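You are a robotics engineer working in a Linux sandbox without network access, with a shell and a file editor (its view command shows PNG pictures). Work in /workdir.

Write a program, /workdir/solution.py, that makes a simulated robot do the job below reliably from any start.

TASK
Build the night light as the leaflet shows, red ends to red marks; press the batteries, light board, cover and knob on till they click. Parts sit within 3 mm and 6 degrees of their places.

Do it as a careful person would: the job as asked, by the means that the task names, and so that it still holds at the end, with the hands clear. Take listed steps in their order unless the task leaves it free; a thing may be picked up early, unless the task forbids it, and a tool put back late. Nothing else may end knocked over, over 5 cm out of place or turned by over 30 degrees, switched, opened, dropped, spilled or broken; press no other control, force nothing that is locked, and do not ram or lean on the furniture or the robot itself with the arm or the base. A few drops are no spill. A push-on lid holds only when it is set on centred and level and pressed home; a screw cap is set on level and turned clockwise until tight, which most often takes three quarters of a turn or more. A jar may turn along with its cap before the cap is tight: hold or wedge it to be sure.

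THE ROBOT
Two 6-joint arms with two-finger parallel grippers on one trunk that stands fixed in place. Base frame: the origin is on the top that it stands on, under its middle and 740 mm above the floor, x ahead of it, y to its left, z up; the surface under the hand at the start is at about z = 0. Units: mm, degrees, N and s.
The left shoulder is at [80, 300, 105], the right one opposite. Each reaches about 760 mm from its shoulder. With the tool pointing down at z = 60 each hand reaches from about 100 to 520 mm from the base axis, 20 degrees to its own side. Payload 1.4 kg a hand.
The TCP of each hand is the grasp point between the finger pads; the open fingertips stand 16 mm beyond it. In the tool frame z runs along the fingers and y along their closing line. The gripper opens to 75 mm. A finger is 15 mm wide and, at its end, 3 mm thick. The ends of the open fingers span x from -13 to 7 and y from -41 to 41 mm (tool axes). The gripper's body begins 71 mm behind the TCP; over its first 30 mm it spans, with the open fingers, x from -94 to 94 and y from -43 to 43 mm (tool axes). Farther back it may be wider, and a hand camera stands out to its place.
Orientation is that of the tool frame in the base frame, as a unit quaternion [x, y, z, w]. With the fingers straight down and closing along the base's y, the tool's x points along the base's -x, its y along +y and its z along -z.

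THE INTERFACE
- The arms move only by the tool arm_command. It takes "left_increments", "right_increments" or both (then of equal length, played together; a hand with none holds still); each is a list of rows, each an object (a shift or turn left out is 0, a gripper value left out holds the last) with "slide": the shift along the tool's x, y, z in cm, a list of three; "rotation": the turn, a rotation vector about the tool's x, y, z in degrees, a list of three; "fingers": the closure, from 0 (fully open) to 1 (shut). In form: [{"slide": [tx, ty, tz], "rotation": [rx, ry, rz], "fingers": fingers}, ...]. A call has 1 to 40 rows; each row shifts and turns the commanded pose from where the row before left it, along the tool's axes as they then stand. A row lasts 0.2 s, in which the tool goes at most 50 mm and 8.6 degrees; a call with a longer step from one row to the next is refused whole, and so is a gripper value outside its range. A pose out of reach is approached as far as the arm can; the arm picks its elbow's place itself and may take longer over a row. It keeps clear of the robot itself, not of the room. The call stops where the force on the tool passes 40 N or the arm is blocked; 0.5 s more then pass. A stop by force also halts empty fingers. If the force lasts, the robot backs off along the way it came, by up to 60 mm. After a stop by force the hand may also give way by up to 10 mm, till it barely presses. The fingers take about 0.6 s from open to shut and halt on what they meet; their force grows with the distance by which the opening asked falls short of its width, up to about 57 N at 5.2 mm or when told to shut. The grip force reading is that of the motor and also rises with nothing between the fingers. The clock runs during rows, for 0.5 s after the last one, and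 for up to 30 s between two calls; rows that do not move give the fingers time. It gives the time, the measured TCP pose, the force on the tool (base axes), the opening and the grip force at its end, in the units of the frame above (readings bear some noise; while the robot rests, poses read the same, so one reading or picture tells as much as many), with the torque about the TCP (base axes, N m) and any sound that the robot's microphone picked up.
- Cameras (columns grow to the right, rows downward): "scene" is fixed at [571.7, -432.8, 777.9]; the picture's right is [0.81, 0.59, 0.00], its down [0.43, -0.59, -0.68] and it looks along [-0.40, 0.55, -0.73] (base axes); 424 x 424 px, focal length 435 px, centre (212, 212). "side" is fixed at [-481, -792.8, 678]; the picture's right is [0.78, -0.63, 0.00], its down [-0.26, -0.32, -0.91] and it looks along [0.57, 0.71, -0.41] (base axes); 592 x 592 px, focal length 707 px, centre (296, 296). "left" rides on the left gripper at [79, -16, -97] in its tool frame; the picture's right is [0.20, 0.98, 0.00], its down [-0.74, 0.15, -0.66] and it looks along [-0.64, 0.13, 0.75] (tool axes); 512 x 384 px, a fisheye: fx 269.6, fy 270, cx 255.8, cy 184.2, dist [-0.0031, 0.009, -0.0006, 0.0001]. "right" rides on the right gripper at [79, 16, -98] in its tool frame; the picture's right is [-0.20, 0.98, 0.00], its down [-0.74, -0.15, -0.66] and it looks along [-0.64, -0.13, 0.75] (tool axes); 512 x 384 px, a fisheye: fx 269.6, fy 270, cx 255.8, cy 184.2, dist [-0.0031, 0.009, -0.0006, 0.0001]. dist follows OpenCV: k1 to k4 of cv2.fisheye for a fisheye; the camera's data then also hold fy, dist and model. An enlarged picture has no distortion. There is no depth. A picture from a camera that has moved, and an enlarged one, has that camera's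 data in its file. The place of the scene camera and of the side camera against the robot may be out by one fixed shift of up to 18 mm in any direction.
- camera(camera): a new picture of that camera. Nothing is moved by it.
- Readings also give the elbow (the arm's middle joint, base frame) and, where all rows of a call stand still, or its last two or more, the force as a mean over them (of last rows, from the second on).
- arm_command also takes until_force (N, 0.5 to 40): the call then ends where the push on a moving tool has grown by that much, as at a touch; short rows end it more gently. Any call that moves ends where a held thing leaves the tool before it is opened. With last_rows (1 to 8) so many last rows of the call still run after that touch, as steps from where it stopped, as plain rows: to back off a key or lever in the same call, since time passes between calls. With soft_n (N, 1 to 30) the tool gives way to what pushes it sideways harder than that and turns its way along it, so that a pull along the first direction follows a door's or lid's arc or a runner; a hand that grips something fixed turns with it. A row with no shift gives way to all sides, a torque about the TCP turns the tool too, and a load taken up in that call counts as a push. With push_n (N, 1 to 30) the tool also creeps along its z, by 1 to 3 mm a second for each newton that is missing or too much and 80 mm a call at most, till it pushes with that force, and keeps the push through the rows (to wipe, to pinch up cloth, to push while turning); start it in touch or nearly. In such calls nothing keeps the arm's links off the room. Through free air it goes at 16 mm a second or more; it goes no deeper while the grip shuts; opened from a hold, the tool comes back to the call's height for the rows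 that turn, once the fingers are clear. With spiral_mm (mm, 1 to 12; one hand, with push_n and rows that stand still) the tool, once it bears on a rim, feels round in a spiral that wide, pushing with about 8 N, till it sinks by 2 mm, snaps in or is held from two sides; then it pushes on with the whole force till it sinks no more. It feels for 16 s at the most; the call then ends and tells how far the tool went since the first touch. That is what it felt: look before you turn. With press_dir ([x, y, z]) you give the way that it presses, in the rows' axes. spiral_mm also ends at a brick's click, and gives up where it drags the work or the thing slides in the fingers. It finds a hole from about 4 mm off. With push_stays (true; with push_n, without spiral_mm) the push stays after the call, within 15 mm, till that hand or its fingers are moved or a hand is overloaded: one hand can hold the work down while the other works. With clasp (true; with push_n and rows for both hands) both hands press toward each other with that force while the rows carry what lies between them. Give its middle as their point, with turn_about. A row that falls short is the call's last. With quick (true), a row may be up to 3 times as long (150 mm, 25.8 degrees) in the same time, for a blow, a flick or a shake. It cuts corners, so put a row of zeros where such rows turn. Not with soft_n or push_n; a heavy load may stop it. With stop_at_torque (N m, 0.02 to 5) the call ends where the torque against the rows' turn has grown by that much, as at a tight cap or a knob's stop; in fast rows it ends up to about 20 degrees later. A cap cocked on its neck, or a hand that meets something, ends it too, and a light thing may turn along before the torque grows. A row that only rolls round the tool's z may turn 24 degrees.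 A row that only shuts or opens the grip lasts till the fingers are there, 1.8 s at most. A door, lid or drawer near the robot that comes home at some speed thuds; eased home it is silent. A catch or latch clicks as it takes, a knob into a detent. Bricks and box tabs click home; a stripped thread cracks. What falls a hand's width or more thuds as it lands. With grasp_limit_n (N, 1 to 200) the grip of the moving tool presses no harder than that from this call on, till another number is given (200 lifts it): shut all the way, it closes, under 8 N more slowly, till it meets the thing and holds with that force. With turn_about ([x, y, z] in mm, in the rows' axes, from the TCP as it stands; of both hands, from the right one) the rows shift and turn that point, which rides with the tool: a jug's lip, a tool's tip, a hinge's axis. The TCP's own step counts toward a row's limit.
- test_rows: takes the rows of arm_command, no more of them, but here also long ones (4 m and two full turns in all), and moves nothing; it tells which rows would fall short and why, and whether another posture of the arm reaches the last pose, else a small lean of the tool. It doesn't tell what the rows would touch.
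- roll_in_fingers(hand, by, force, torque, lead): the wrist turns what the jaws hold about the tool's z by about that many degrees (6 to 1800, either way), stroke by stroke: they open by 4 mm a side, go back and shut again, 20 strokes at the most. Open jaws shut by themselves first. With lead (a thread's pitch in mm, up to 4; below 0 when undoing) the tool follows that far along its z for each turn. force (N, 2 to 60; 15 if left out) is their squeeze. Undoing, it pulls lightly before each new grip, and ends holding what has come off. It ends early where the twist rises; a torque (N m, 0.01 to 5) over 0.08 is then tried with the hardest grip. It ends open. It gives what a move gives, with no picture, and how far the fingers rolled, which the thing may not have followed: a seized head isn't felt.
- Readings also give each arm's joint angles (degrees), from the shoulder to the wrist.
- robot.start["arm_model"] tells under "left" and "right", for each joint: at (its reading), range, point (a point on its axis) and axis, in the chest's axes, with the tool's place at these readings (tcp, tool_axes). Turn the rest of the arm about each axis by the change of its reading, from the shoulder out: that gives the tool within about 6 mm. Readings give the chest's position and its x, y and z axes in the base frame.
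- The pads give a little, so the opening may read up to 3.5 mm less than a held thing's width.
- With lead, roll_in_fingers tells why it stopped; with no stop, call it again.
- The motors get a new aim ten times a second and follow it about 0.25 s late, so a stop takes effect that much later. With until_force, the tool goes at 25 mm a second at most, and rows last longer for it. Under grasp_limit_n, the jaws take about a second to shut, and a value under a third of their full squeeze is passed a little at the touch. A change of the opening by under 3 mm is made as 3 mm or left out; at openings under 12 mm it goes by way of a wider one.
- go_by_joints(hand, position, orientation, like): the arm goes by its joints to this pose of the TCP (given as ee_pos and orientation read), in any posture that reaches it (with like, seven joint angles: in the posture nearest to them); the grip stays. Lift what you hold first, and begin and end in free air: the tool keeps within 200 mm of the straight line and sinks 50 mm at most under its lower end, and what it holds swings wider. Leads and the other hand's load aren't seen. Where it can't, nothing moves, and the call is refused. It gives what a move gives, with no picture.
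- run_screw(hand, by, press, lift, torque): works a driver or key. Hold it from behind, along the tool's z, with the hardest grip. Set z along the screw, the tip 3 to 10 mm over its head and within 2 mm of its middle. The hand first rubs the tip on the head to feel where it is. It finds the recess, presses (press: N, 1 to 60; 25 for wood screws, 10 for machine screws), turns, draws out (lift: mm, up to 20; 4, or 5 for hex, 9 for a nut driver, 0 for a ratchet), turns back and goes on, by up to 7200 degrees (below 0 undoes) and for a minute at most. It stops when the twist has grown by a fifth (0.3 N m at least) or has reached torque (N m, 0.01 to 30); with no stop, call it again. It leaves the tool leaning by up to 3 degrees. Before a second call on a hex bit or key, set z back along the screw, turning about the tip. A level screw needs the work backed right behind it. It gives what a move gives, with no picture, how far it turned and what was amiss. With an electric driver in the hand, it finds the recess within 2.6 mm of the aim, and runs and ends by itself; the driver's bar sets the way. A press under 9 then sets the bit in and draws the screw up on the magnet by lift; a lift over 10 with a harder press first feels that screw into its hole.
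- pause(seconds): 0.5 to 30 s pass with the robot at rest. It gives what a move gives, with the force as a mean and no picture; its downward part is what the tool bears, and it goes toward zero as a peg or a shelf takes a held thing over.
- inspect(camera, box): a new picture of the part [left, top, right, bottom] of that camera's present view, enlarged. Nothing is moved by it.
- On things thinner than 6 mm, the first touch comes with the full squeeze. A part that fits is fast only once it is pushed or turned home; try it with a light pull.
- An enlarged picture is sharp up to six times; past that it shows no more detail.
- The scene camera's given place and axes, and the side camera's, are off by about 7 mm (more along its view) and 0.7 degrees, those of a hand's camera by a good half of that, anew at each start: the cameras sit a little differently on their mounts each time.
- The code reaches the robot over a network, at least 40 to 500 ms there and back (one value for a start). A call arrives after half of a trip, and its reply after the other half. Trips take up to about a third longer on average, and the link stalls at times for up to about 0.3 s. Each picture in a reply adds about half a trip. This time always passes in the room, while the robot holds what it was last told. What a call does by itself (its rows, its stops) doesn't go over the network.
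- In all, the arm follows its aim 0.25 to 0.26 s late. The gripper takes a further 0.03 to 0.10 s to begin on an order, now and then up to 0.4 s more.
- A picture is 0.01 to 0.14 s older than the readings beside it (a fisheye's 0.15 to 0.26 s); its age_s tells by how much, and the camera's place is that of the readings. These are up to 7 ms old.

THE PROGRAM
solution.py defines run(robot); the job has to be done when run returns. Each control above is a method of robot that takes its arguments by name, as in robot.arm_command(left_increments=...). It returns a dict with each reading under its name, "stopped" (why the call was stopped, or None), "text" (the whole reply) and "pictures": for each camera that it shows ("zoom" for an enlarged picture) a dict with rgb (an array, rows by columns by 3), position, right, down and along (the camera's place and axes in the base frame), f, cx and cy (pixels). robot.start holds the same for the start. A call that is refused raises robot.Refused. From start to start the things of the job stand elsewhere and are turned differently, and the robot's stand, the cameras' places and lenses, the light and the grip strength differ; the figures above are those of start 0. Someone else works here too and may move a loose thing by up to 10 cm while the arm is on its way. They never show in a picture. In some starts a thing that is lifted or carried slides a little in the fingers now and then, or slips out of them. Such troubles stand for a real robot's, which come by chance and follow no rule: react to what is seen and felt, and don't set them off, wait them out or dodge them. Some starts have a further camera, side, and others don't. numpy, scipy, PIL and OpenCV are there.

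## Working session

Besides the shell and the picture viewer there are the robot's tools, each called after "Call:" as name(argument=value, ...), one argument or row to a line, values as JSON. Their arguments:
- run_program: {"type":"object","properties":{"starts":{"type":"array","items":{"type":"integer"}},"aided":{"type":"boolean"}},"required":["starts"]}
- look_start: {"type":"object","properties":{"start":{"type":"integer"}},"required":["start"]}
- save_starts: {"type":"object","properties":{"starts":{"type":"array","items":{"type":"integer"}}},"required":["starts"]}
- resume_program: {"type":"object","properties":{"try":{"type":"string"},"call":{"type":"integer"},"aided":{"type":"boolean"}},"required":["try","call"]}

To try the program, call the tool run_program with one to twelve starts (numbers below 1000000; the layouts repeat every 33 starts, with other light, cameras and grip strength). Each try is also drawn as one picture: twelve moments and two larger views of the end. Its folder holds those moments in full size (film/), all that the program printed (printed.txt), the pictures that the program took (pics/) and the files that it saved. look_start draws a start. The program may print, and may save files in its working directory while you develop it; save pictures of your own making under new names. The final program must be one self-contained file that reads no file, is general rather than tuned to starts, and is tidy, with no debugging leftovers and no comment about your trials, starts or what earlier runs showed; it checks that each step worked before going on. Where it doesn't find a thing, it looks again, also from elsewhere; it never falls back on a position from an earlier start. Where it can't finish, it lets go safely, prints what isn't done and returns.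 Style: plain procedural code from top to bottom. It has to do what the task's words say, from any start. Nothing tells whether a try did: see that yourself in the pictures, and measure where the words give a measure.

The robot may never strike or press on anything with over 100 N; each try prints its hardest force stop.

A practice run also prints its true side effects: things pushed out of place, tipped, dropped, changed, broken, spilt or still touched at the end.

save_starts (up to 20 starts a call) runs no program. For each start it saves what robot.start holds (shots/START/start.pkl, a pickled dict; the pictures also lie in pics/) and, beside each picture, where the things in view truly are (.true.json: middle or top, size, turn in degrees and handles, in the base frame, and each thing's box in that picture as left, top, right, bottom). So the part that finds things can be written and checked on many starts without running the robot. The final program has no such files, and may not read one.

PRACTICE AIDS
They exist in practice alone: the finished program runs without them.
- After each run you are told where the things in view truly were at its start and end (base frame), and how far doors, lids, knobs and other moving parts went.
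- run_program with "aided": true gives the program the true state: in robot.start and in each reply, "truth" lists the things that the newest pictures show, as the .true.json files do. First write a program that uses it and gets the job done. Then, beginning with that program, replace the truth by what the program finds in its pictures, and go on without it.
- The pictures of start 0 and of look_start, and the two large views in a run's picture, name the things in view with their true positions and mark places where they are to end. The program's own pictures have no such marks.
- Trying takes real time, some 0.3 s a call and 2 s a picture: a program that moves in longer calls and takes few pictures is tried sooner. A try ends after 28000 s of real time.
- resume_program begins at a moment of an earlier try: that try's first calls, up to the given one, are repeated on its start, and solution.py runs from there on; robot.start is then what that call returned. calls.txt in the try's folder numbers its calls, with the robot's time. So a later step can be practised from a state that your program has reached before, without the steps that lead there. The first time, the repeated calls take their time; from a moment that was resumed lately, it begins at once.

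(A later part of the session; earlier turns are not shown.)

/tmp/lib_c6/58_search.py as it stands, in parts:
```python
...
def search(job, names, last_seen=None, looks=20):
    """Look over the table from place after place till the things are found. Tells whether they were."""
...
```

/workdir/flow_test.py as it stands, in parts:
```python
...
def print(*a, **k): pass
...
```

```bash
cd /workdir; cat > tries.py <<'EOF'
import glob,re,sys
for run in sorted(glob.glob('runs/'+sys.argv[1])):
    out=[];cur=None
    for l in open(run+'/said.txt'):
        m=re.search(r'===== (first battery|second battery|\w+) (left|right) score (\S+) (\w+) .* pitch (\d+)',l)
        if m: out.append('%s:%s%s%s'%(m[1][:3],m[2][0],m[5],'' if m[4]=='True' else '~'))
        m=re.search(r'\] try .* (\w+) \(',l)
        if m: out[-1]+= 'R' if m[1]=='rack' else '|'
        if 'handover' in l: out.append('H')
        if 'SETBACK' in l: out.append('!')
        if 'DROPPED' in l: out.append('D')
    print(run[5:],' '.join(out))
EOF
python3 tries.py '018*'; grep -h -A4 "try .* cover .* 5$" runs/018_start5[0248]/said.txt | grep -v "#" | cut -c1-100 | head -120
```

```text
018_start47 fir:r0| sec:r10| boa:r0| cov:r0| kno:l15 ! kno:l5 !| wav:r0| hil:r0| mou:r0| sun:r15|
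018_start49 fir:l15| sec:l10~ sec:l0| boa:r10| cov:l0| kno:l0| wav:r0|| hil:r0|| mou:l35| sun:l55 ! sun:l50|
018_start50 fir:l0~ fir:r0| sec:l0~ sec:r5| boa:r0| cov:r0| kno:l30| wav:r0| hil:r0||||||RR hil:r10| ! hil:r20| mou:r0| sun:r10|
018_start51 fir:l20| sec:l20 ! sec:l20| boa:l25~ boa:l5 !
018_start52 fir:l10| sec:l15| boa:r5| cov:l5| kno:l0| wav:r0| hil:r5| mou:r10| sun:l40|
018_start53 fir:r0| sec:l25 !| boa:l15| cov:r0| kno:r10| wav:r0| hil:r0| mou:r0| sun:r0|
018_start54 fir:r5| sec:l5| boa:r0| cov:l0| kno:l0| wav:r0| hil:r0| mou:r0| sun:r0|| ! sun:l25 ! sun:l25|
018_start55 fir:r0| sec:r15| boa:r35| cov:r5| kno:l25 ! kno:r0 ! kno:l25 ! kno:r35 ! kno:l20 ! kno:l20 ! kno:r15 ! kno:l20 kno:r0 ! kno:r0| wav:r0| hil:r5| mou:r20| sun:r15|
018_start56 fir:r0 ! fir:r0| sec:l0| boa:r0| cov:r0| kno:r0| wav:r0| hil:r0| mou:r20| sun:r15|
018_start57 fir:l0| sec:l5| boa:l15 ! boa:l45~ boa:l0| cov:l0| kno:l0| wav:l0| hil:l0|| mou:r35R mou:r40||||||R mou:r40||||||R mou:r40||||||R mou:r40||||||R mou:r40||||||R mou:r40||| sun:r45 ! sun:r40||||||RR sun:r40 ! sun:l0|
018_start58 fir:l0~ fir:r5| sec:l0 ! sec:r15| boa:l0| cov:l15| kno:l0| wav:r5| hil:r10|| mou:r20| sun:r15||
018_start62 fir:r20| sec:l15| boa:r10| cov:r0| kno:l0| wav:r0| hil:r5| mou:r10| sun:r25R sun:r25|
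[254 528s] try wave cover (0, 0) 5
[255 530s] down wave [-5.6 -0.6 11.7 -0.3  6.   0.2] [1.  0.  1.1]
[256 533s] down wave [ 1.1 -0.3 12.9  0.   6.8  0.4] [0.4 2.5 0.1]
[257 535s] down wave [-0.1 -0.7  7.7 -0.   3.2  0.5] [ 0.9  0.2 -0.3]
[258 537s] down wave [-1.1  0.1  0.6  0.   0.5  0.1] [-1.3 -0.7  2.3]
--
[277 571s] try hill cover (0, 0) 5
[278 573s] down hill [-5.5  0.4 11.8  0.1  6.1  0.1] [-0.   0.5  0.4]
[279 576s] down hill [-2.8 -0.4 13.8  0.1  7.6  0.5] [-2.1  2.7 -1.4]
[280 577s] down hill [-3.8  0.3  9.  -0.   4.1  0.3] [2.2 1.2 0.9]
[281 579s] down hill [-5.4  0.2  9.9  1.1  1.7  0.1] [ 0.6 -2.2  5.9]
--
[290 590s] try hill cover (0, 0) 5
[291 593s] down hill [-5.7 -0.1 14.4 -0.   6.1  0.1] [1.4 0.3 3.1]
[292 595s] down hill [-3.8 -0.3 15.   0.1  7.9  0.5] [-0.2  3.1  0.4]
[293 597s] down hill [-5.8 -0.2 14.2  0.4  5.   0.4] [-0.3 -0.6  2.9]
--
[302 608s] try hill cover (0, 1.3) 5
[303 610s] down hill [-7.3  0.6 18.9 -0.1  6.9 -0.2] [2.6 1.4 5.5]
--
[312 621s] try hill cover (0, -1.3) 5
[313 623s] down hill [-8.3 -0.2 16.1  0.3  6.8 -0. ] [1.4 2.9 2.4]
[317 627s]   MOVED? cover 67.715767405733
--
[322 634s] try hill cover (1.5, 0.7) 5
[323 636s] down hill [-4.2  0.5 16.6 -0.1  6.3 -0.1] [2.6 0.9 5.3]
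[327 640s]   MOVED? cover 47.440974551801034
--
[332 646s] try hill cover (-1.5, -0.7) 5
[333 649s] down hill [-7.7  0.2 16.4  0.7  6.4 -0.1] [2.7 0.8 3.6]
[339 662s]   MOVED? rack 54.51560734582738
--
[383 732s] try hill cover (0, 0) 5
[384 734s] down hill [  -5.2   -2.1   11.5   -9.4   -0.6 -179.6] [1.1 0.3 0.6]
[385 737s] down hill [   7.2   -0.2   10.9   -9.3    0.  -179.7] [1.  0.3 0.1]
[386 739s] down hill [   5.7   -2.1    8.5   -3.3   -0.  -179.8] [-0.3 -0.3  0.8]
[387 742s] down hill [  5.2  -1.6   6.8  -1.   -0.9 179.6] [-0.6 -0.5  4.9]
--
[418 802s] try hill cover (0, 0) 5
[419 804s] down hill [-4.9 -0.7 11.7 -0.1  5.9  0.2] [1.1 0.2 0.6]
[420 807s] down hill [ 4.7 -0.6 11.1 -0.2  6.1  0.3] [-0.8  1.4 -0.6]
[421 809s] down hill [ 3.2 -0.4  6.7 -0.3  2.9  0. ] [ 0.9 -0.1 -0.4]
[422 811s] down hill [ 2.4  0.2  0.7  0.1 -0.4 -0.1] [ 2.6 -1.6  4.4]
--
[443 855s] try mountain cover (0, 0) 5
[444 857s] down mountain [-5.  -0.1 11.5  2.3  6.1 -0.1] [1.8 0.2 0.7]
[445 860s] down mountain [ 1.4 -0.7 13.1  2.3  7.1  0.1] [-1.1  2.  -1.2]
[446 861s] down mountain [ 0.3 -0.4  8.   2.5  3.1  0.2] [1.8 0.1 0.2]
[447 864s] down mountain [-0.5 -0.2 -0.   2.5  0.6  0.1] [ 0.7 -0.9  3. ]
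--
[470 906s] try sun cover (0, 0) 5
[471 908s] down sun [  -4.5    0.1   11.    -9.3   -0.1 -179.6] [2.5 0.7 1.7]
[472 910s] down sun [   1.3    0.9   10.5  -10.6    0.1 -179.3] [0.9 2.1 0.3]
[473 912s] down sun [   0.4    0.4    6.4   -4.9    0.3 -179.6] [-0.7  0.1 -0.2]
[474 914s] down sun [  -0.7    0.3   -0.1   -0.2    0.5 -179.7] [-2.1 -1.4 -0.3]
--
[202 373s] try wave cover (0, 0) 5
[203 375s] down wave [ -5.2  -0.2  12.    9.6   0.4 179.6] [0.4 0.6 1.2]
[204 377s] down wave [  0.7  -0.6  11.2  10.8   0.1 179.4] [3.3 1.8 1. ]
[205 379s] down wave [ -0.1   0.4   8.    5.3   0.1 179.5] [-1.4 -2.  -1. ]
[206 381s] down wave [ -0.7   0.1  -0.3   0.9   0.7 179.7] [-1.  -0.7  0.6]
--
[224 410s] try hill cover (0, 0) 5
[225 412s] down hill [  -4.8   -0.1   12.8   -9.3   -0.1 -179.6] [1.2 1.4 0.6]
[226 414s] down hill [   0.5   -0.9   12.   -11.1   -0.4 -179.6] [2.5 1.2 0.6]
[227 416s] down hill [ -0.2   0.    7.7   4.9   0.4 179.7] [-2.5 -2.5 -2.1]
[228 418s] down hill [  -1.5    0.4   -0.8   -0.5   -0.2 -180. ] [-1.5 -1.5 -0.5]
--
[247 449s] try mountain cover (0, 0) 5
[248 451s] down mountain [-4.9 -0.1 12.4 -0.2  5.9 -0.1] [-0.5  0.4  0.3]
[249 453s] down mountain [ 1.1  0.2 13.7 -0.1  6.6 -0.4] [ 1.9 -0.2 -0.8]
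[250 455s] down mountain [-0.2  0.8  8.8  0.3  2.9 -0.3] [-0.5 -0.9 -1.6]
[251 457s] down mountain [-1.5  0.6 -1.3  0.2  0.1 -0.4] [-1.  -0.6  1.8]
--
[273 500s] try sun cover (0, 0) 5
[274 502s] down sun [  -4.7   -0.5   12.5   -9.4    0.1 -179.7] [-0.3 -2.5  1.8]
[275 504s] down sun [   7.9    0.6   11.7   -9.4    0.5 -179.7] [ 0.8 -0.1 -0.7]
[276 506s] down sun [   7.9   -0.2    8.4   -3.     0.2 -179.9] [-0.8  2.1 -1.8]
[277 509s] down sun [  7.9  -0.3   2.5  -1.3  -1.  179.7] [-2.2 -1.1  4.6]
--
[196 392s] try wave cover (0, 0) 5
[197 394s] down wave [-4.9 -0.2 12.5  0.   5.7  0.1] [0.7 0.6 0.9]
[198 397s] down wave [ 1.4 -1.  12.4 -0.   7.1  0.3] [-2.7  0.1 -0.2]
[199 399s] down wave [ 1.  -0.3  9.1  0.1  3.3  0.3] [0.8 0.8 0.6]
[200 401s] down wave [-0.4 -0.  -1.4  0.   0.2  0.2] [1.5 0.5 1.8]
--
[216 433s] try hill cover (0, 0) 5
[217 436s] down hill [-4.5  1.  12.5  0.2  6.   0. ] [-0.3  0.2  0.5]
[218 439s] down hill [ 1.3 -0.6 13.6 -0.   7.5 -0. ] [-2.4  0.1 -0.9]
[219 440s] down hill [0.5 0.5 9.8 0.3 3.7 0.1] [1.6 1.7 1.2]
[220 443s] down hill [-0.8  1.2 -0.5  0.4  0.2  0.3] [2.  0.9 1.9]
--
[243 498s] try mountain cover (0, 0) 5
[244 500s] down mountain [-5.1 -0.5 11.1 -0.2  6.1 -0. ] [0.6 0.8 0.9]
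[245 503s] down mountain [ 1.  -1.3 12.5 -0.6  7.  -0. ] [-2.5  0.3 -1.3]
[246 505s] down mountain [ 0.3 -0.3  8.7 -0.2  3.2 -0.1] [0.8 0.3 0.1]
[247 507s] down mountain [-1.   0.6 -0.3  0.3  0.6  0.3] [1.4 0.3 2.1]
--
[265 543s] try sun cover (0, 0) 5
[266 545s] down sun [   4.7   -0.9   12.5    9.6   -0.2 -179.7] [0.5 1.4 0.8]
[267 548s] down sun [  -5.3   -0.4   13.2   10.1    0.5 -179.5] [ 0.8 -1.2 -1.6]
[268 550s] down sun [  -4.4   -0.4   10.8    3.6    0.8 -179.9] [-0.7  0.6  3. ]
--
[277 561s] try sun cover (0, 0) 5
[278 563s] down sun [   5.9   -0.6   13.     9.7   -0.4 -179.7] [-0.4  1.7  1. ]
[279 566s] down sun [  -7.1    0.    12.6    9.6   -0.2 -179.5] [ 0.6 -0.9 -0.9]
[280 568s] down sun [ -4.5  -0.    8.7  -3.8  -0.3 179.8] [-1.1  1.5  2.7]
[281 571s] down sun [  -3.2    1.     6.7   -0.8    2.  -179.9] [-1.3 -0.3  9.2]
--
[343 735s] try sun cover (0, 0) 5
[344 738s] down sun [ -6.7  -0.3  12.    9.8  -0.1 179.6] [ 0.2 -0.8  0.4]
[345 740s] down sun [  0.1   0.9  10.   11.2  -0.6 179.2] [-0.9 -0.  -0.3]
[346 742s] down sun [ -0.9   0.    2.7   5.2  -0.7 179.5] [-0.1 -2.4  0.6]
[347 744s] down sun [ -1.3  -0.8   0.2   0.4   0.3 179.4] [-0.5 -1.9  2.7]
--
[255 519s] try wave cover (0, 0) 5
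[256 521s] down wave [ -4.6  -0.1  12.2   9.3   0.1 179.7] [2.1 2.8 1.4]
[257 523s] down wave [   0.6   -1.2   12.4  -11.4   -0.4 -179.5] [3.5 2.9 1. ]
[258 525s] down wave [  0.2   0.4   8.7   5.3   0.5 179.5] [-1.6 -2.2 -1.3]
[259 528s] down wave [ -0.7   0.7   1.1   1.2  -0.1 179.9] [-0.4  0.1  0.2]
```

```bash
cd /workdir; grep -v "mark \|leaflet" runs/018_start54/said.txt | cut -c1-130 | sed -n '/===== sun/,$p' | head -60; echo; grep -v "mark \|leaflet" runs/018_start50/said.txt | cut -c1-130 | sed -n '/===== hill/,/===== mountain/p' | head -110
```

```text
[251 512s] ===== sun right score 123 True out [0. 0. 1.] pitch 0
[253 520s]   MOVED? rack 46.29016435632173
[253 520s]   #73 observe rack share 0.76 n 181 odd 39 moved [ 1.1 -0.3  2.2  2.2 -0.5 -0. ]
[255 524s] closed sun 3.2 [ 0.6 -0.4 -0.4 -0.3  0.4  0. ]
[257 526s]   #74 held sun share 0.89 n 110 odd -1 moved [-0.7 -0.  -3.7  0.2  0.6  0.1]
[260 537s]   #75 observe cover share 0.99 n 84 odd 1 moved [ 1.2  0.9 -0.3  0.2 -0.2  0. ]
[261 537s]   #76 held sun share 0.78 n 102 odd -1 moved [-0.3  0.2 -0.6  0.4  0.4  0.1]
[263 540s]   #77 observe cover share 1.00 n 93 odd 1 moved [ 0.9 -0.4  0.4  0.  -0.2 -0. ]
[265 543s] try sun cover (0, 0) 5
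[266 545s] down sun [   4.7   -0.9   12.5    9.6   -0.2 -179.7] [0.5 1.4 0.8]
[267 548s] down sun [  -5.3   -0.4   13.2   10.1    0.5 -179.5] [ 0.8 -1.2 -1.6]
[268 550s] down sun [  -4.4   -0.4   10.8    3.6    0.8 -179.9] [-0.7  0.6  3. ]
[270 552s]   #78 held sun share 0.78 n 93 odd -1 moved [ 1.1 -4.  -1.5 -1.4  1.4 -0. ]
[272 554s]   #79 observe cover share 0.95 n 94 odd 3 moved [ 1.6 -0.6  0.4  0.  -0.2 -0.2]
[277 561s]     unsettled [ 0.1  0.7  0.5 -0.2  0.   0.1]
[277 561s] try sun cover (0, 0) 5
[278 563s] down sun [   5.9   -0.6   13.     9.7   -0.4 -179.7] [-0.4  1.7  1. ]
[279 566s] down sun [  -7.1    0.    12.6    9.6   -0.2 -179.5] [ 0.6 -0.9 -0.9]
[280 568s] down sun [ -4.5  -0.    8.7  -3.8  -0.3 179.8] [-1.1  1.5  2.7]
[281 571s] down sun [  -3.2    1.     6.7   -0.8    2.  -179.9] [-1.3 -0.3  9.2]
[285 576s]   #80 UNSEEN sun share 0.75 n 67 odd 40 moved [-7.3 -3.6 -0.9 -0.9 -1.1  0.3]
[288 587s]   #81 UNSEEN sun share 0.96 n 71 odd 125 moved [-0.9 -0.7  5.5  0.1 -7.9  0. ]
[290 591s]   #82 UNSEEN sun share 0.86 n 62 odd 118 moved [-0.3 -0.1  6.4  0.1 -7.7 -0.2]
[292 595s]   #83 UNSEEN sun share 0.43 n 31 odd -1 moved [-7.1  2.5  4.6  2.5 -1.1  0.5]
[292 595s] SETBACK the sun is not seen at its place
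[294 598s]   panel sun [(0.23, array([171., -77., 139.]), array([0.3, 0.9, 0.1])), (0.2, array([ 166., -108.,   34.]), array([-0. 
[295 598s]   #84 found 0.57 False sun share 0.47 n 32 odd -1 moved [ 1.7 -4.6 19.1  0.9  0.2 -0.5]
[298 609s]   panel sun [(0.72, array([120., -47.,  39.]), array([0.3, 0.9, 0.2])), (0.72, array([120., -48.,  39.]), array([0.3, 0
[299 609s]   #85 found 0.69 True sun share 0.94 n 124 odd 1 moved [ 11.   -8.7  12.8 -11.6 -15.2  -0.6]
[301 614s]   #86 UNSEEN sun share 0.41 n 24 odd -1 moved [ 0.3 -0.   1.  -0.1 -0.1 -0.1]
[303 616s]   #87 observe sun share 0.72 n 67 odd 1 moved [1.4 1.  0.4 0.  0.1 0.2]
[303 616s] ===== sun left score 124 True out [0. 0. 1.] pitch 25
[306 631s]   #88 UNSEEN sun share 0.32 n 41 odd -1 moved [ 7.  -1.1 10.6 -0.3  0.2 -1.9]
[309 644s]   #89 UNSEEN sun share 0.51 n 49 odd -1 moved [ 1.  -0.   0.7 -0.1 -0.2  0. ]
[309 644s] SETBACK the sun is not where it was
[311 647s]   panel sun [(0.23, array([189., -70.,  51.]), array([0.3, 0.9, 0.1])), (0.18, array([105., -88.,  26.]), array([-0.4, 
[312 647s]   #90 found 0.51 False sun share 0.26 n 38 odd -1 moved [30.9  0.8 17.2 -2.4 -9.6  7.4]
[315 658s]   panel sun [(0.15, array([ -59., -107.,   47.]), array([-1. ,  0. ,  0.3])), (0.15, array([-78., -94.,  76.]), array([
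[316 658s]   #91 found 0.21 False sun share 0.14 n 14 odd -1 moved [ 7.6  0.7 -2.5  0.4 -8.3  0.1]
[318 664s]   panel sun [(0.38, array([162.,  -2.,  15.]), array([-0.1, -1. , -0.1])), (0.39, array([201., -41.,  39.]), array([-0.
[319 664s]   #92 found 0.65 False sun share 0.53 n 49 odd -1 moved [ 1.4 -6.5  4.8 -6.3 -3.9 -2.6]
[322 675s]   panel sun [(0.8, array([121., -42.,  46.]), array([0.3, 0.9, 0.3])), (0.78, array([201., -85.,  81.]), array([0.5, 0.
[323 675s]   #93 found 0.65 True sun share 0.91 n 118 odd 1 moved [ 12.1 -15.2  15.1 -19.6 -18.1  -2.9]
[325 684s]   #94 observe sun share 0.94 n 68 odd 2 moved [ 1.5  0.7 -0.8  0.5 -0.   0.2]
[325 684s] ===== sun left score 124 True out [0. 0. 1.] pitch 25
[328 698s]   #95 UNSEEN sun share 0.33 n 39 odd -1 moved [ 6.6 -1.3 11.9 -0.3  1.5 -1.8]
[331 710s]   #96 observe sun share 0.67 n 40 odd 1 moved [ 1.2  0.1 -1.3 -0.1 -0.   0.2]
[336 727s] closed sun 3.2 [-0.3  1.   0.1 -0.2  0.3 -0. ]
[338 729s]   #97 held sun share 0.28 n 19 odd -1 moved [-14.2   0.2   1.9  -0.4   0.9  -0.4]
[338 729s]   #98 held sun share 0.35 n 25 odd -1 moved [-20.8   0.4   3.9  -0.    0.9  -0.1]
[340 732s]   #99 observe cover share 1.00 n 132 odd 2 moved [ 2.1  0.8  0.8 -0.  -0.1  0.3]
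[341 732s]   #100 held sun share 0.51 n 35 odd -1 moved [-0.9  0.1  0.8  0.1 -0.2 -0.1]
[341 732s]   #101 held sun share 0.52 n 36 odd -1 moved [-0.8  0.1  0.9  0.1 -0.3 -0.1]
[343 735s]   #102 observe cover share 1.00 n 142 odd 0 moved [ 0.4 -0.   0.4 -0.1  0.1 -0. ]
[343 735s] try sun cover (0, 0) 5
[344 738s] down sun [ -6.7  -0.3  12.    9.8  -0.1 179.6] [ 0.2 -0.8  0.4]
[345 740s] down sun [  0.1   0.9  10.   11.2  -0.6 179.2] [-0.9 -0.  -0.3]
[346 742s] down sun [ -0.9   0.    2.7   5.2  -0.7 179.5] [-0.1 -2.4  0.6]
[347 744s] down sun [ -1.3  -0.8   0.2   0.4   0.3 179.4] [-0.5 -1.9  2.7]
[351 749s]   #103 UNSEEN sun share 0.41 n 30 odd -1 moved [ 0.7 -1.   0.4 -1.7 -0.2 -1.5]

[262 541s] ===== hill right score 125 True out [0. 0. 1.] pitch 0
[264 547s]   #67 observe rack share 0.77 n 252 odd 0 moved [ 0.4 -0.  -0.2  0.1 -0.   0. ]
[267 553s] closed hill 2.9 [-0.4 -0.  -0.9  0.1 -0.1 -0.1]
[269 555s]   #68 held hill share 0.66 n 78 odd -1 moved [ 2.8  0.8 -4.8 -0.1 -2.  -0.4]
[271 564s]   #69 observe cover share 1.00 n 161 odd 1 moved [-1.   0.3  0.3  0.1  0.1  0.1]
[272 564s]   #70 held hill share 0.76 n 91 odd -1 moved [-2.3  0.5  1.6 -0.2  2.4 -0. ]
[274 567s]   #71 observe cover share 1.00 n 165 odd 3 moved [ 1.  -0.1  0.3  0.   0.  -0.2]
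[277 571s] try hill cover (0, 0) 5
[278 573s] down hill [-5.5  0.4 11.8  0.1  6.1  0.1] [-0.   0.5  0.4]
[279 576s] down hill [-2.8 -0.4 13.8  0.1  7.6  0.5] [-2.1  2.7 -1.4]
[280 577s] down hill [-3.8  0.3  9.  -0.   4.1  0.3] [2.2 1.2 0.9]
[281 579s] down hill [-5.4  0.2  9.9  1.1  1.7  0.1] [ 0.6 -2.2  5.9]
[283 581s]   #72 held hill share 0.62 n 58 odd -1 moved [-0.9  0.9  4.4  0.1  2.9 -0.2]
[283 581s]   #73 held hill share 0.50 n 53 odd -1 moved [ 11.9   0.3   6.2   0.6 -10.6  -0.3]
[285 583s]   #74 observe cover share 1.00 n 160 odd 1 moved [ 0.7  0.1 -0.  -0.   0.1 -0.3]
[290 590s]     unsettled [-0.9  0.1 -0.6 -0.1 -0.  -0. ]
[290 590s] try hill cover (0, 0) 5
[291 593s] down hill [-5.7 -0.1 14.4 -0.   6.1  0.1] [1.4 0.3 3.1]
[292 595s] down hill [-3.8 -0.3 15.   0.1  7.9  0.5] [-0.2  3.1  0.4]
[293 597s] down hill [-5.8 -0.2 14.2  0.4  5.   0.4] [-0.3 -0.6  2.9]
[295 598s]   #75 held hill share 0.59 n 60 odd -1 moved [-4.2  1.1  3.6  0.1  3.5 -0.4]
[295 598s]   #76 held hill share 0.39 n 44 odd -1 moved [ 17.3   1.   15.2   0.6 -18.   -0.2]
[297 601s]   #77 observe cover share 1.00 n 160 odd 1 moved [ 0.8 -0.3 -0.1  0.  -0.2  0.2]
[302 608s]     unsettled [-2.9  0.6  0.3 -0.2 -0.5 -0.1]
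[302 608s] try hill cover (0, 1.3) 5
[303 610s] down hill [-7.3  0.6 18.9 -0.1  6.9 -0.2] [2.6 1.4 5.5]
[305 611s]   #78 held hill share 0.51 n 61 odd -1 moved [-1.5 -0.9 -1.3  0.1 -3.1 -2.8]
[305 611s]   #79 held hill share 0.43 n 51 odd -1 moved [ 14.2  -0.1   6.5   0.6 -17.1  -1.3]
[307 614s]   #80 observe cover share 1.00 n 157 odd 19 moved [ 4.3  0.3 -0.3  0.1 -0.3 -0.7]
[312 621s]     unsettled [-3.6 -0.9  1.1  0.1 -0.8 -0. ]
[312 621s] try hill cover (0, -1.3) 5
[313 623s] down hill [-8.3 -0.2 16.1  0.3  6.8 -0. ] [1.4 2.9 2.4]
[315 624s]   #81 held hill share 0.46 n 56 odd -1 moved [ 3.4 -1.  -0.6  0.1 -3.8 -2.6]
[315 624s]   #82 held hill share 0.51 n 58 odd -1 moved [ 19.    0.5   2.6   0.8 -14.5  -0.2]
[317 627s]   MOVED? cover 67.715767405733
[317 627s]   #83 observe cover share 1.00 n 156 odd 0 moved [ 8.1 -0.1 -0.3  0.  -0.2 -0.8]
[322 634s]     unsettled [-0.8  0.  -0.4 -0.2 -0.2 -0.4]
[322 634s] try hill cover (1.5, 0.7) 5
[323 636s] down hill [-4.2  0.5 16.6 -0.1  6.3 -0.1] [2.6 0.9 5.3]
[325 637s]   #84 held hill share 0.43 n 49 odd -1 moved [ 2.6 -0.9  0.8  0.1 -2.6 -2.6]
[325 637s]   #85 held hill share 0.43 n 56 odd -1 moved [ 24.6   0.5  11.9   0.9 -20.2  -0.5]
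[327 640s]   MOVED? cover 47.440974551801034
[327 640s]   #86 observe cover share 1.00 n 158 odd 0 moved [ 6.8 -0.1 -0.1 -0.  -0.2 -0.5]
[332 646s]     unsettled [-1.3 -0.8  0.7  0.2 -0.2  0. ]
[332 646s] try hill cover (-1.5, -0.7) 5
[333 649s] down hill [-7.7  0.2 16.4  0.7  6.4 -0.1] [2.7 0.8 3.6]
[337 660s]   #87 observe rack share 0.86 n 207 odd 2 moved [-0.5  1.2 -0.2  0.  -0.2  0.1]
[339 662s]   MOVED? rack 54.51560734582738
[339 662s]   #88 observe rack share 0.93 n 225 odd 1 moved [-1.   4.3  0.2  0.2 -0.   0.2]
[340 662s]   #89 held hill share 0.73 n 77 odd -1 moved [ 7.6  0.1 -9.  -0.6 -3.8 -0.5]
[342 664s]   MOVED? rack 204.49436243651712
[342 664s]   #90 observe rack share 0.93 n 226 odd 21 moved [-3.   9.8  0.6 -1.4  0.5 -0.3]
[347 671s]     unsettled [ 0.6 -1.1  0.1  0.2 -0.   0. ]
[347 671s] try hill rack (0, 0) 5
[348 673s] down hill [-6.  -0.  12.9  0.   6.   0. ] [ 0.3 -0.4  0.4]
[349 676s] down hill [ 4.6 -0.6 12.  -0.2  6.2 -0.1] [-0.7  1.3 -0.4]
[350 678s] down hill [4.4 0.4 6.7 0.2 2.2 0.2] [ 1.2 -1.8  0.8]
[351 680s] down hill [ 0.2  0.6  7.5  0.9 -0.2  0.4] [-0.4 -3.1  9.7]
[353 682s]   #91 held hill share 0.67 n 80 odd -1 moved [ 1.8  1.  -2.1  0.4 -1.1 -0.4]
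[355 684s]   #92 observe rack share 0.81 n 216 odd 12 moved [-0.3  0.3  0.5 -1.   0.2 -0. ]
[360 690s]     unsettled [-0.2 -0.6  0.4  0.2  0.   0. ]
[360 690s] try hill rack (0, 0) 5
[361 693s] down hill [-6.3 -0.1 12.3 -0.   6.3 -0.1] [ 0.3 -0.4  0.2]
[362 695s] down hill [ 4.9 -0.7 12.  -0.1  6.4 -0.1] [-1.   1.6 -0.7]
[363 697s] down hill [ 3.7  0.   7.  -0.4  2.6  0.1] [ 1.8 -2.3  0.5]
[364 699s] down hill [-1.2  0.4  4.1  0.3  0.4  0. ] [ 0.5 -2.4  5.2]
[367 704s] ===== hill right score 126 True out [0. 0. 1.] pitch 10
[369 707s]   MOVED? rack 31.01482459848918
[369 707s]   #93 observe rack share 0.61 n 199 odd 30 moved [ 0.7 -1.5  3.5 -1.1 -0.7  0. ]
[371 711s] closed hill 2.9 [-0.5  0.2  0.7 -0.  -0.5 -0. ]
[373 713s]   #94 held hill share 0.80 n 101 odd -1 moved [ 1.3 -0.1 -2.4 -0.  -0.   0.1]
[376 725s]   #95 observe cover share 1.00 n 155 odd 8 moved [ 3.7  1.1 -0.3  0.1 -0.1 -0.5]
[378 726s]   #96 observe cover share 0.99 n 159 odd 1 moved [ 0.2  0.4  0.1  0.1  0.2 -0.2]
[379 726s]   #97 held hill share 0.74 n 78 odd -1 moved [ 3.7 -2.1 -5.4 -1.1 -0.3  0.6]
[381 729s]   #98 observe cover share 0.99 n 156 odd 1 moved [ 0.4  0.2  0.   0.1  0.1 -0.1]
[383 732s] try hill cover (0, 0) 5
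[384 734s] down hill [  -5.2   -2.1   11.5   -9.4   -0.6 -179.6] [1.1 0.3 0.6]
[385 737s] down hill [   7.2   -0.2   10.9   -9.3    0.  -179.7] [1.  0.3 0.1]
[386 739s] down hill [   5.7   -2.1    8.5   -3.3   -0.  -179.8] [-0.3 -0.3  0.8]
[387 742s] down hill [  5.2  -1.6   6.8  -1.   -0.9 179.6] [-0.6 -0.5  4.9]
[391 746s]   #99 UNSEEN hill share 0.61 n 67 odd 34 moved [ 5.5 -0.9 -0.4  0.2  2.4  1.4]
[393 750s]   #100 UNSEEN hill share 1.00 n 84 odd 298 moved [-8.6  0.9  9.2  0.8 10.8  0.3]
[395 757s]   #101 UNSEEN hill share 0.92 n 80 odd 241 moved [-6.4  2.1 11.   0.3 10.6  0.5]
[397 765s]   #102 UNSEEN hill share 1.00 n 71 odd 263 moved [-9.2  2.2  9.2  1.4 10.3  0.6]
[397 765s] SETBACK the hill is not seen at its place
[399 769s]   panel hill [(0.26, array([ 391., -225.,   39.]), array([1. , 0.1, 0. ])), (0.27, array([ 384., -229.,   34.]), array(
[402 774s]   panel hill [(0.11, array([ 453., -140.,    2.]), array([0.8, 0.5, 0.4])), (0.11, array([ 451., -144.,    6.]), array(
[403 774s]   #103 found 0.47 True hill share 1.00 n 65 odd 5 moved [ 32.3 -77.9  84.9 -24.8 -12.5 -16.6]
[405 782s]   #104 observe hill share 0.78 n 81 odd 9 moved [-3.7  3.6 -0.6  0.4  0.9  1.6]
[405 782s] ===== hill right score 120 True out [0. 0. 1.] pitch 20
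[407 787s]   #105 observe hill share 0.83 n 60 odd 1 moved [-0.7  0.7 -0.4  0.1  0.4  0.4]
[410 792s] closed hill 2.9 [-0.4 -0.2 -1.2 -0.4 -0.   0.1]
[412 794s]   #106 held hill share 1.00 n 29 odd -1 moved [ 0.1 -0.2 -1.4  0.  -0.2  0. ]
[414 798s]   #107 observe cover share 1.00 n 97 odd 0 moved [-0.1  0.2  0.6 -0.   0.  -0. ]
[415 798s]   #108 held hill share 0.67 n 20 odd -1 moved [ 4.   0.1  2.   0.2 -0.9  0.3]
[417 800s]   #109 observe cover share 1.00 n 131 odd 2 moved [ 1.6 -0.4  0.4 -0.1  0.  -0.1]
[418 802s] try hill cover (0, 0) 5
[419 804s] down hill [-4.9 -0.7 11.7 -0.1  5.9  0.2] [1.1 0.2 0.6]
[420 807s] down hill [ 4.7 -0.6 11.1 -0.2  6.1  0.3] [-0.8  1.4 -0.6]
[421 809s] down hill [ 3.2 -0.4  6.7 -0.3  2.9  0. ] [ 0.9 -0.1 -0.4]
[422 811s] down hill [ 2.4  0.2  0.7  0.1 -0.4 -0.1] [ 2.6 -1.6  4.4]
[426 816s]   #110 observe hill share 0.88 n 84 odd 0 moved [-0.4  0.   0.1  0.1 -0.  -0. ]
[426 816s] ===== mountain right score 94 True out [0. 0. 1.] pitch 0
```

```bash
cd /workdir && wc -l lib/* && ls runs | tail -30
```

```text
   139 lib/10_geometry.py
   175 lib/20_models.py
   255 lib/30_vision.py
    75 lib/35_leaflet.py
   139 lib/40_belief.py
   150 lib/50_room.py
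   133 lib/55_motion.py
   159 lib/57_looking.py
   253 lib/58_search.py
   165 lib/60_grips.py
   338 lib/70_handling.py
    56 lib/90_run.py
  2037 total
016_start37
016_start38
016_start39
016_start40
016_start41
016_start42
016_start43
016_start44
016_start45
016_start46
017_start0
017_start1
017_start10
017_start3
017_start4
017_start6
017_start7
017_start8
018_start47
018_start49
018_start50
018_start51
018_start52
018_start53
018_start54
018_start55
018_start56
018_start57
018_start58
018_start62
```

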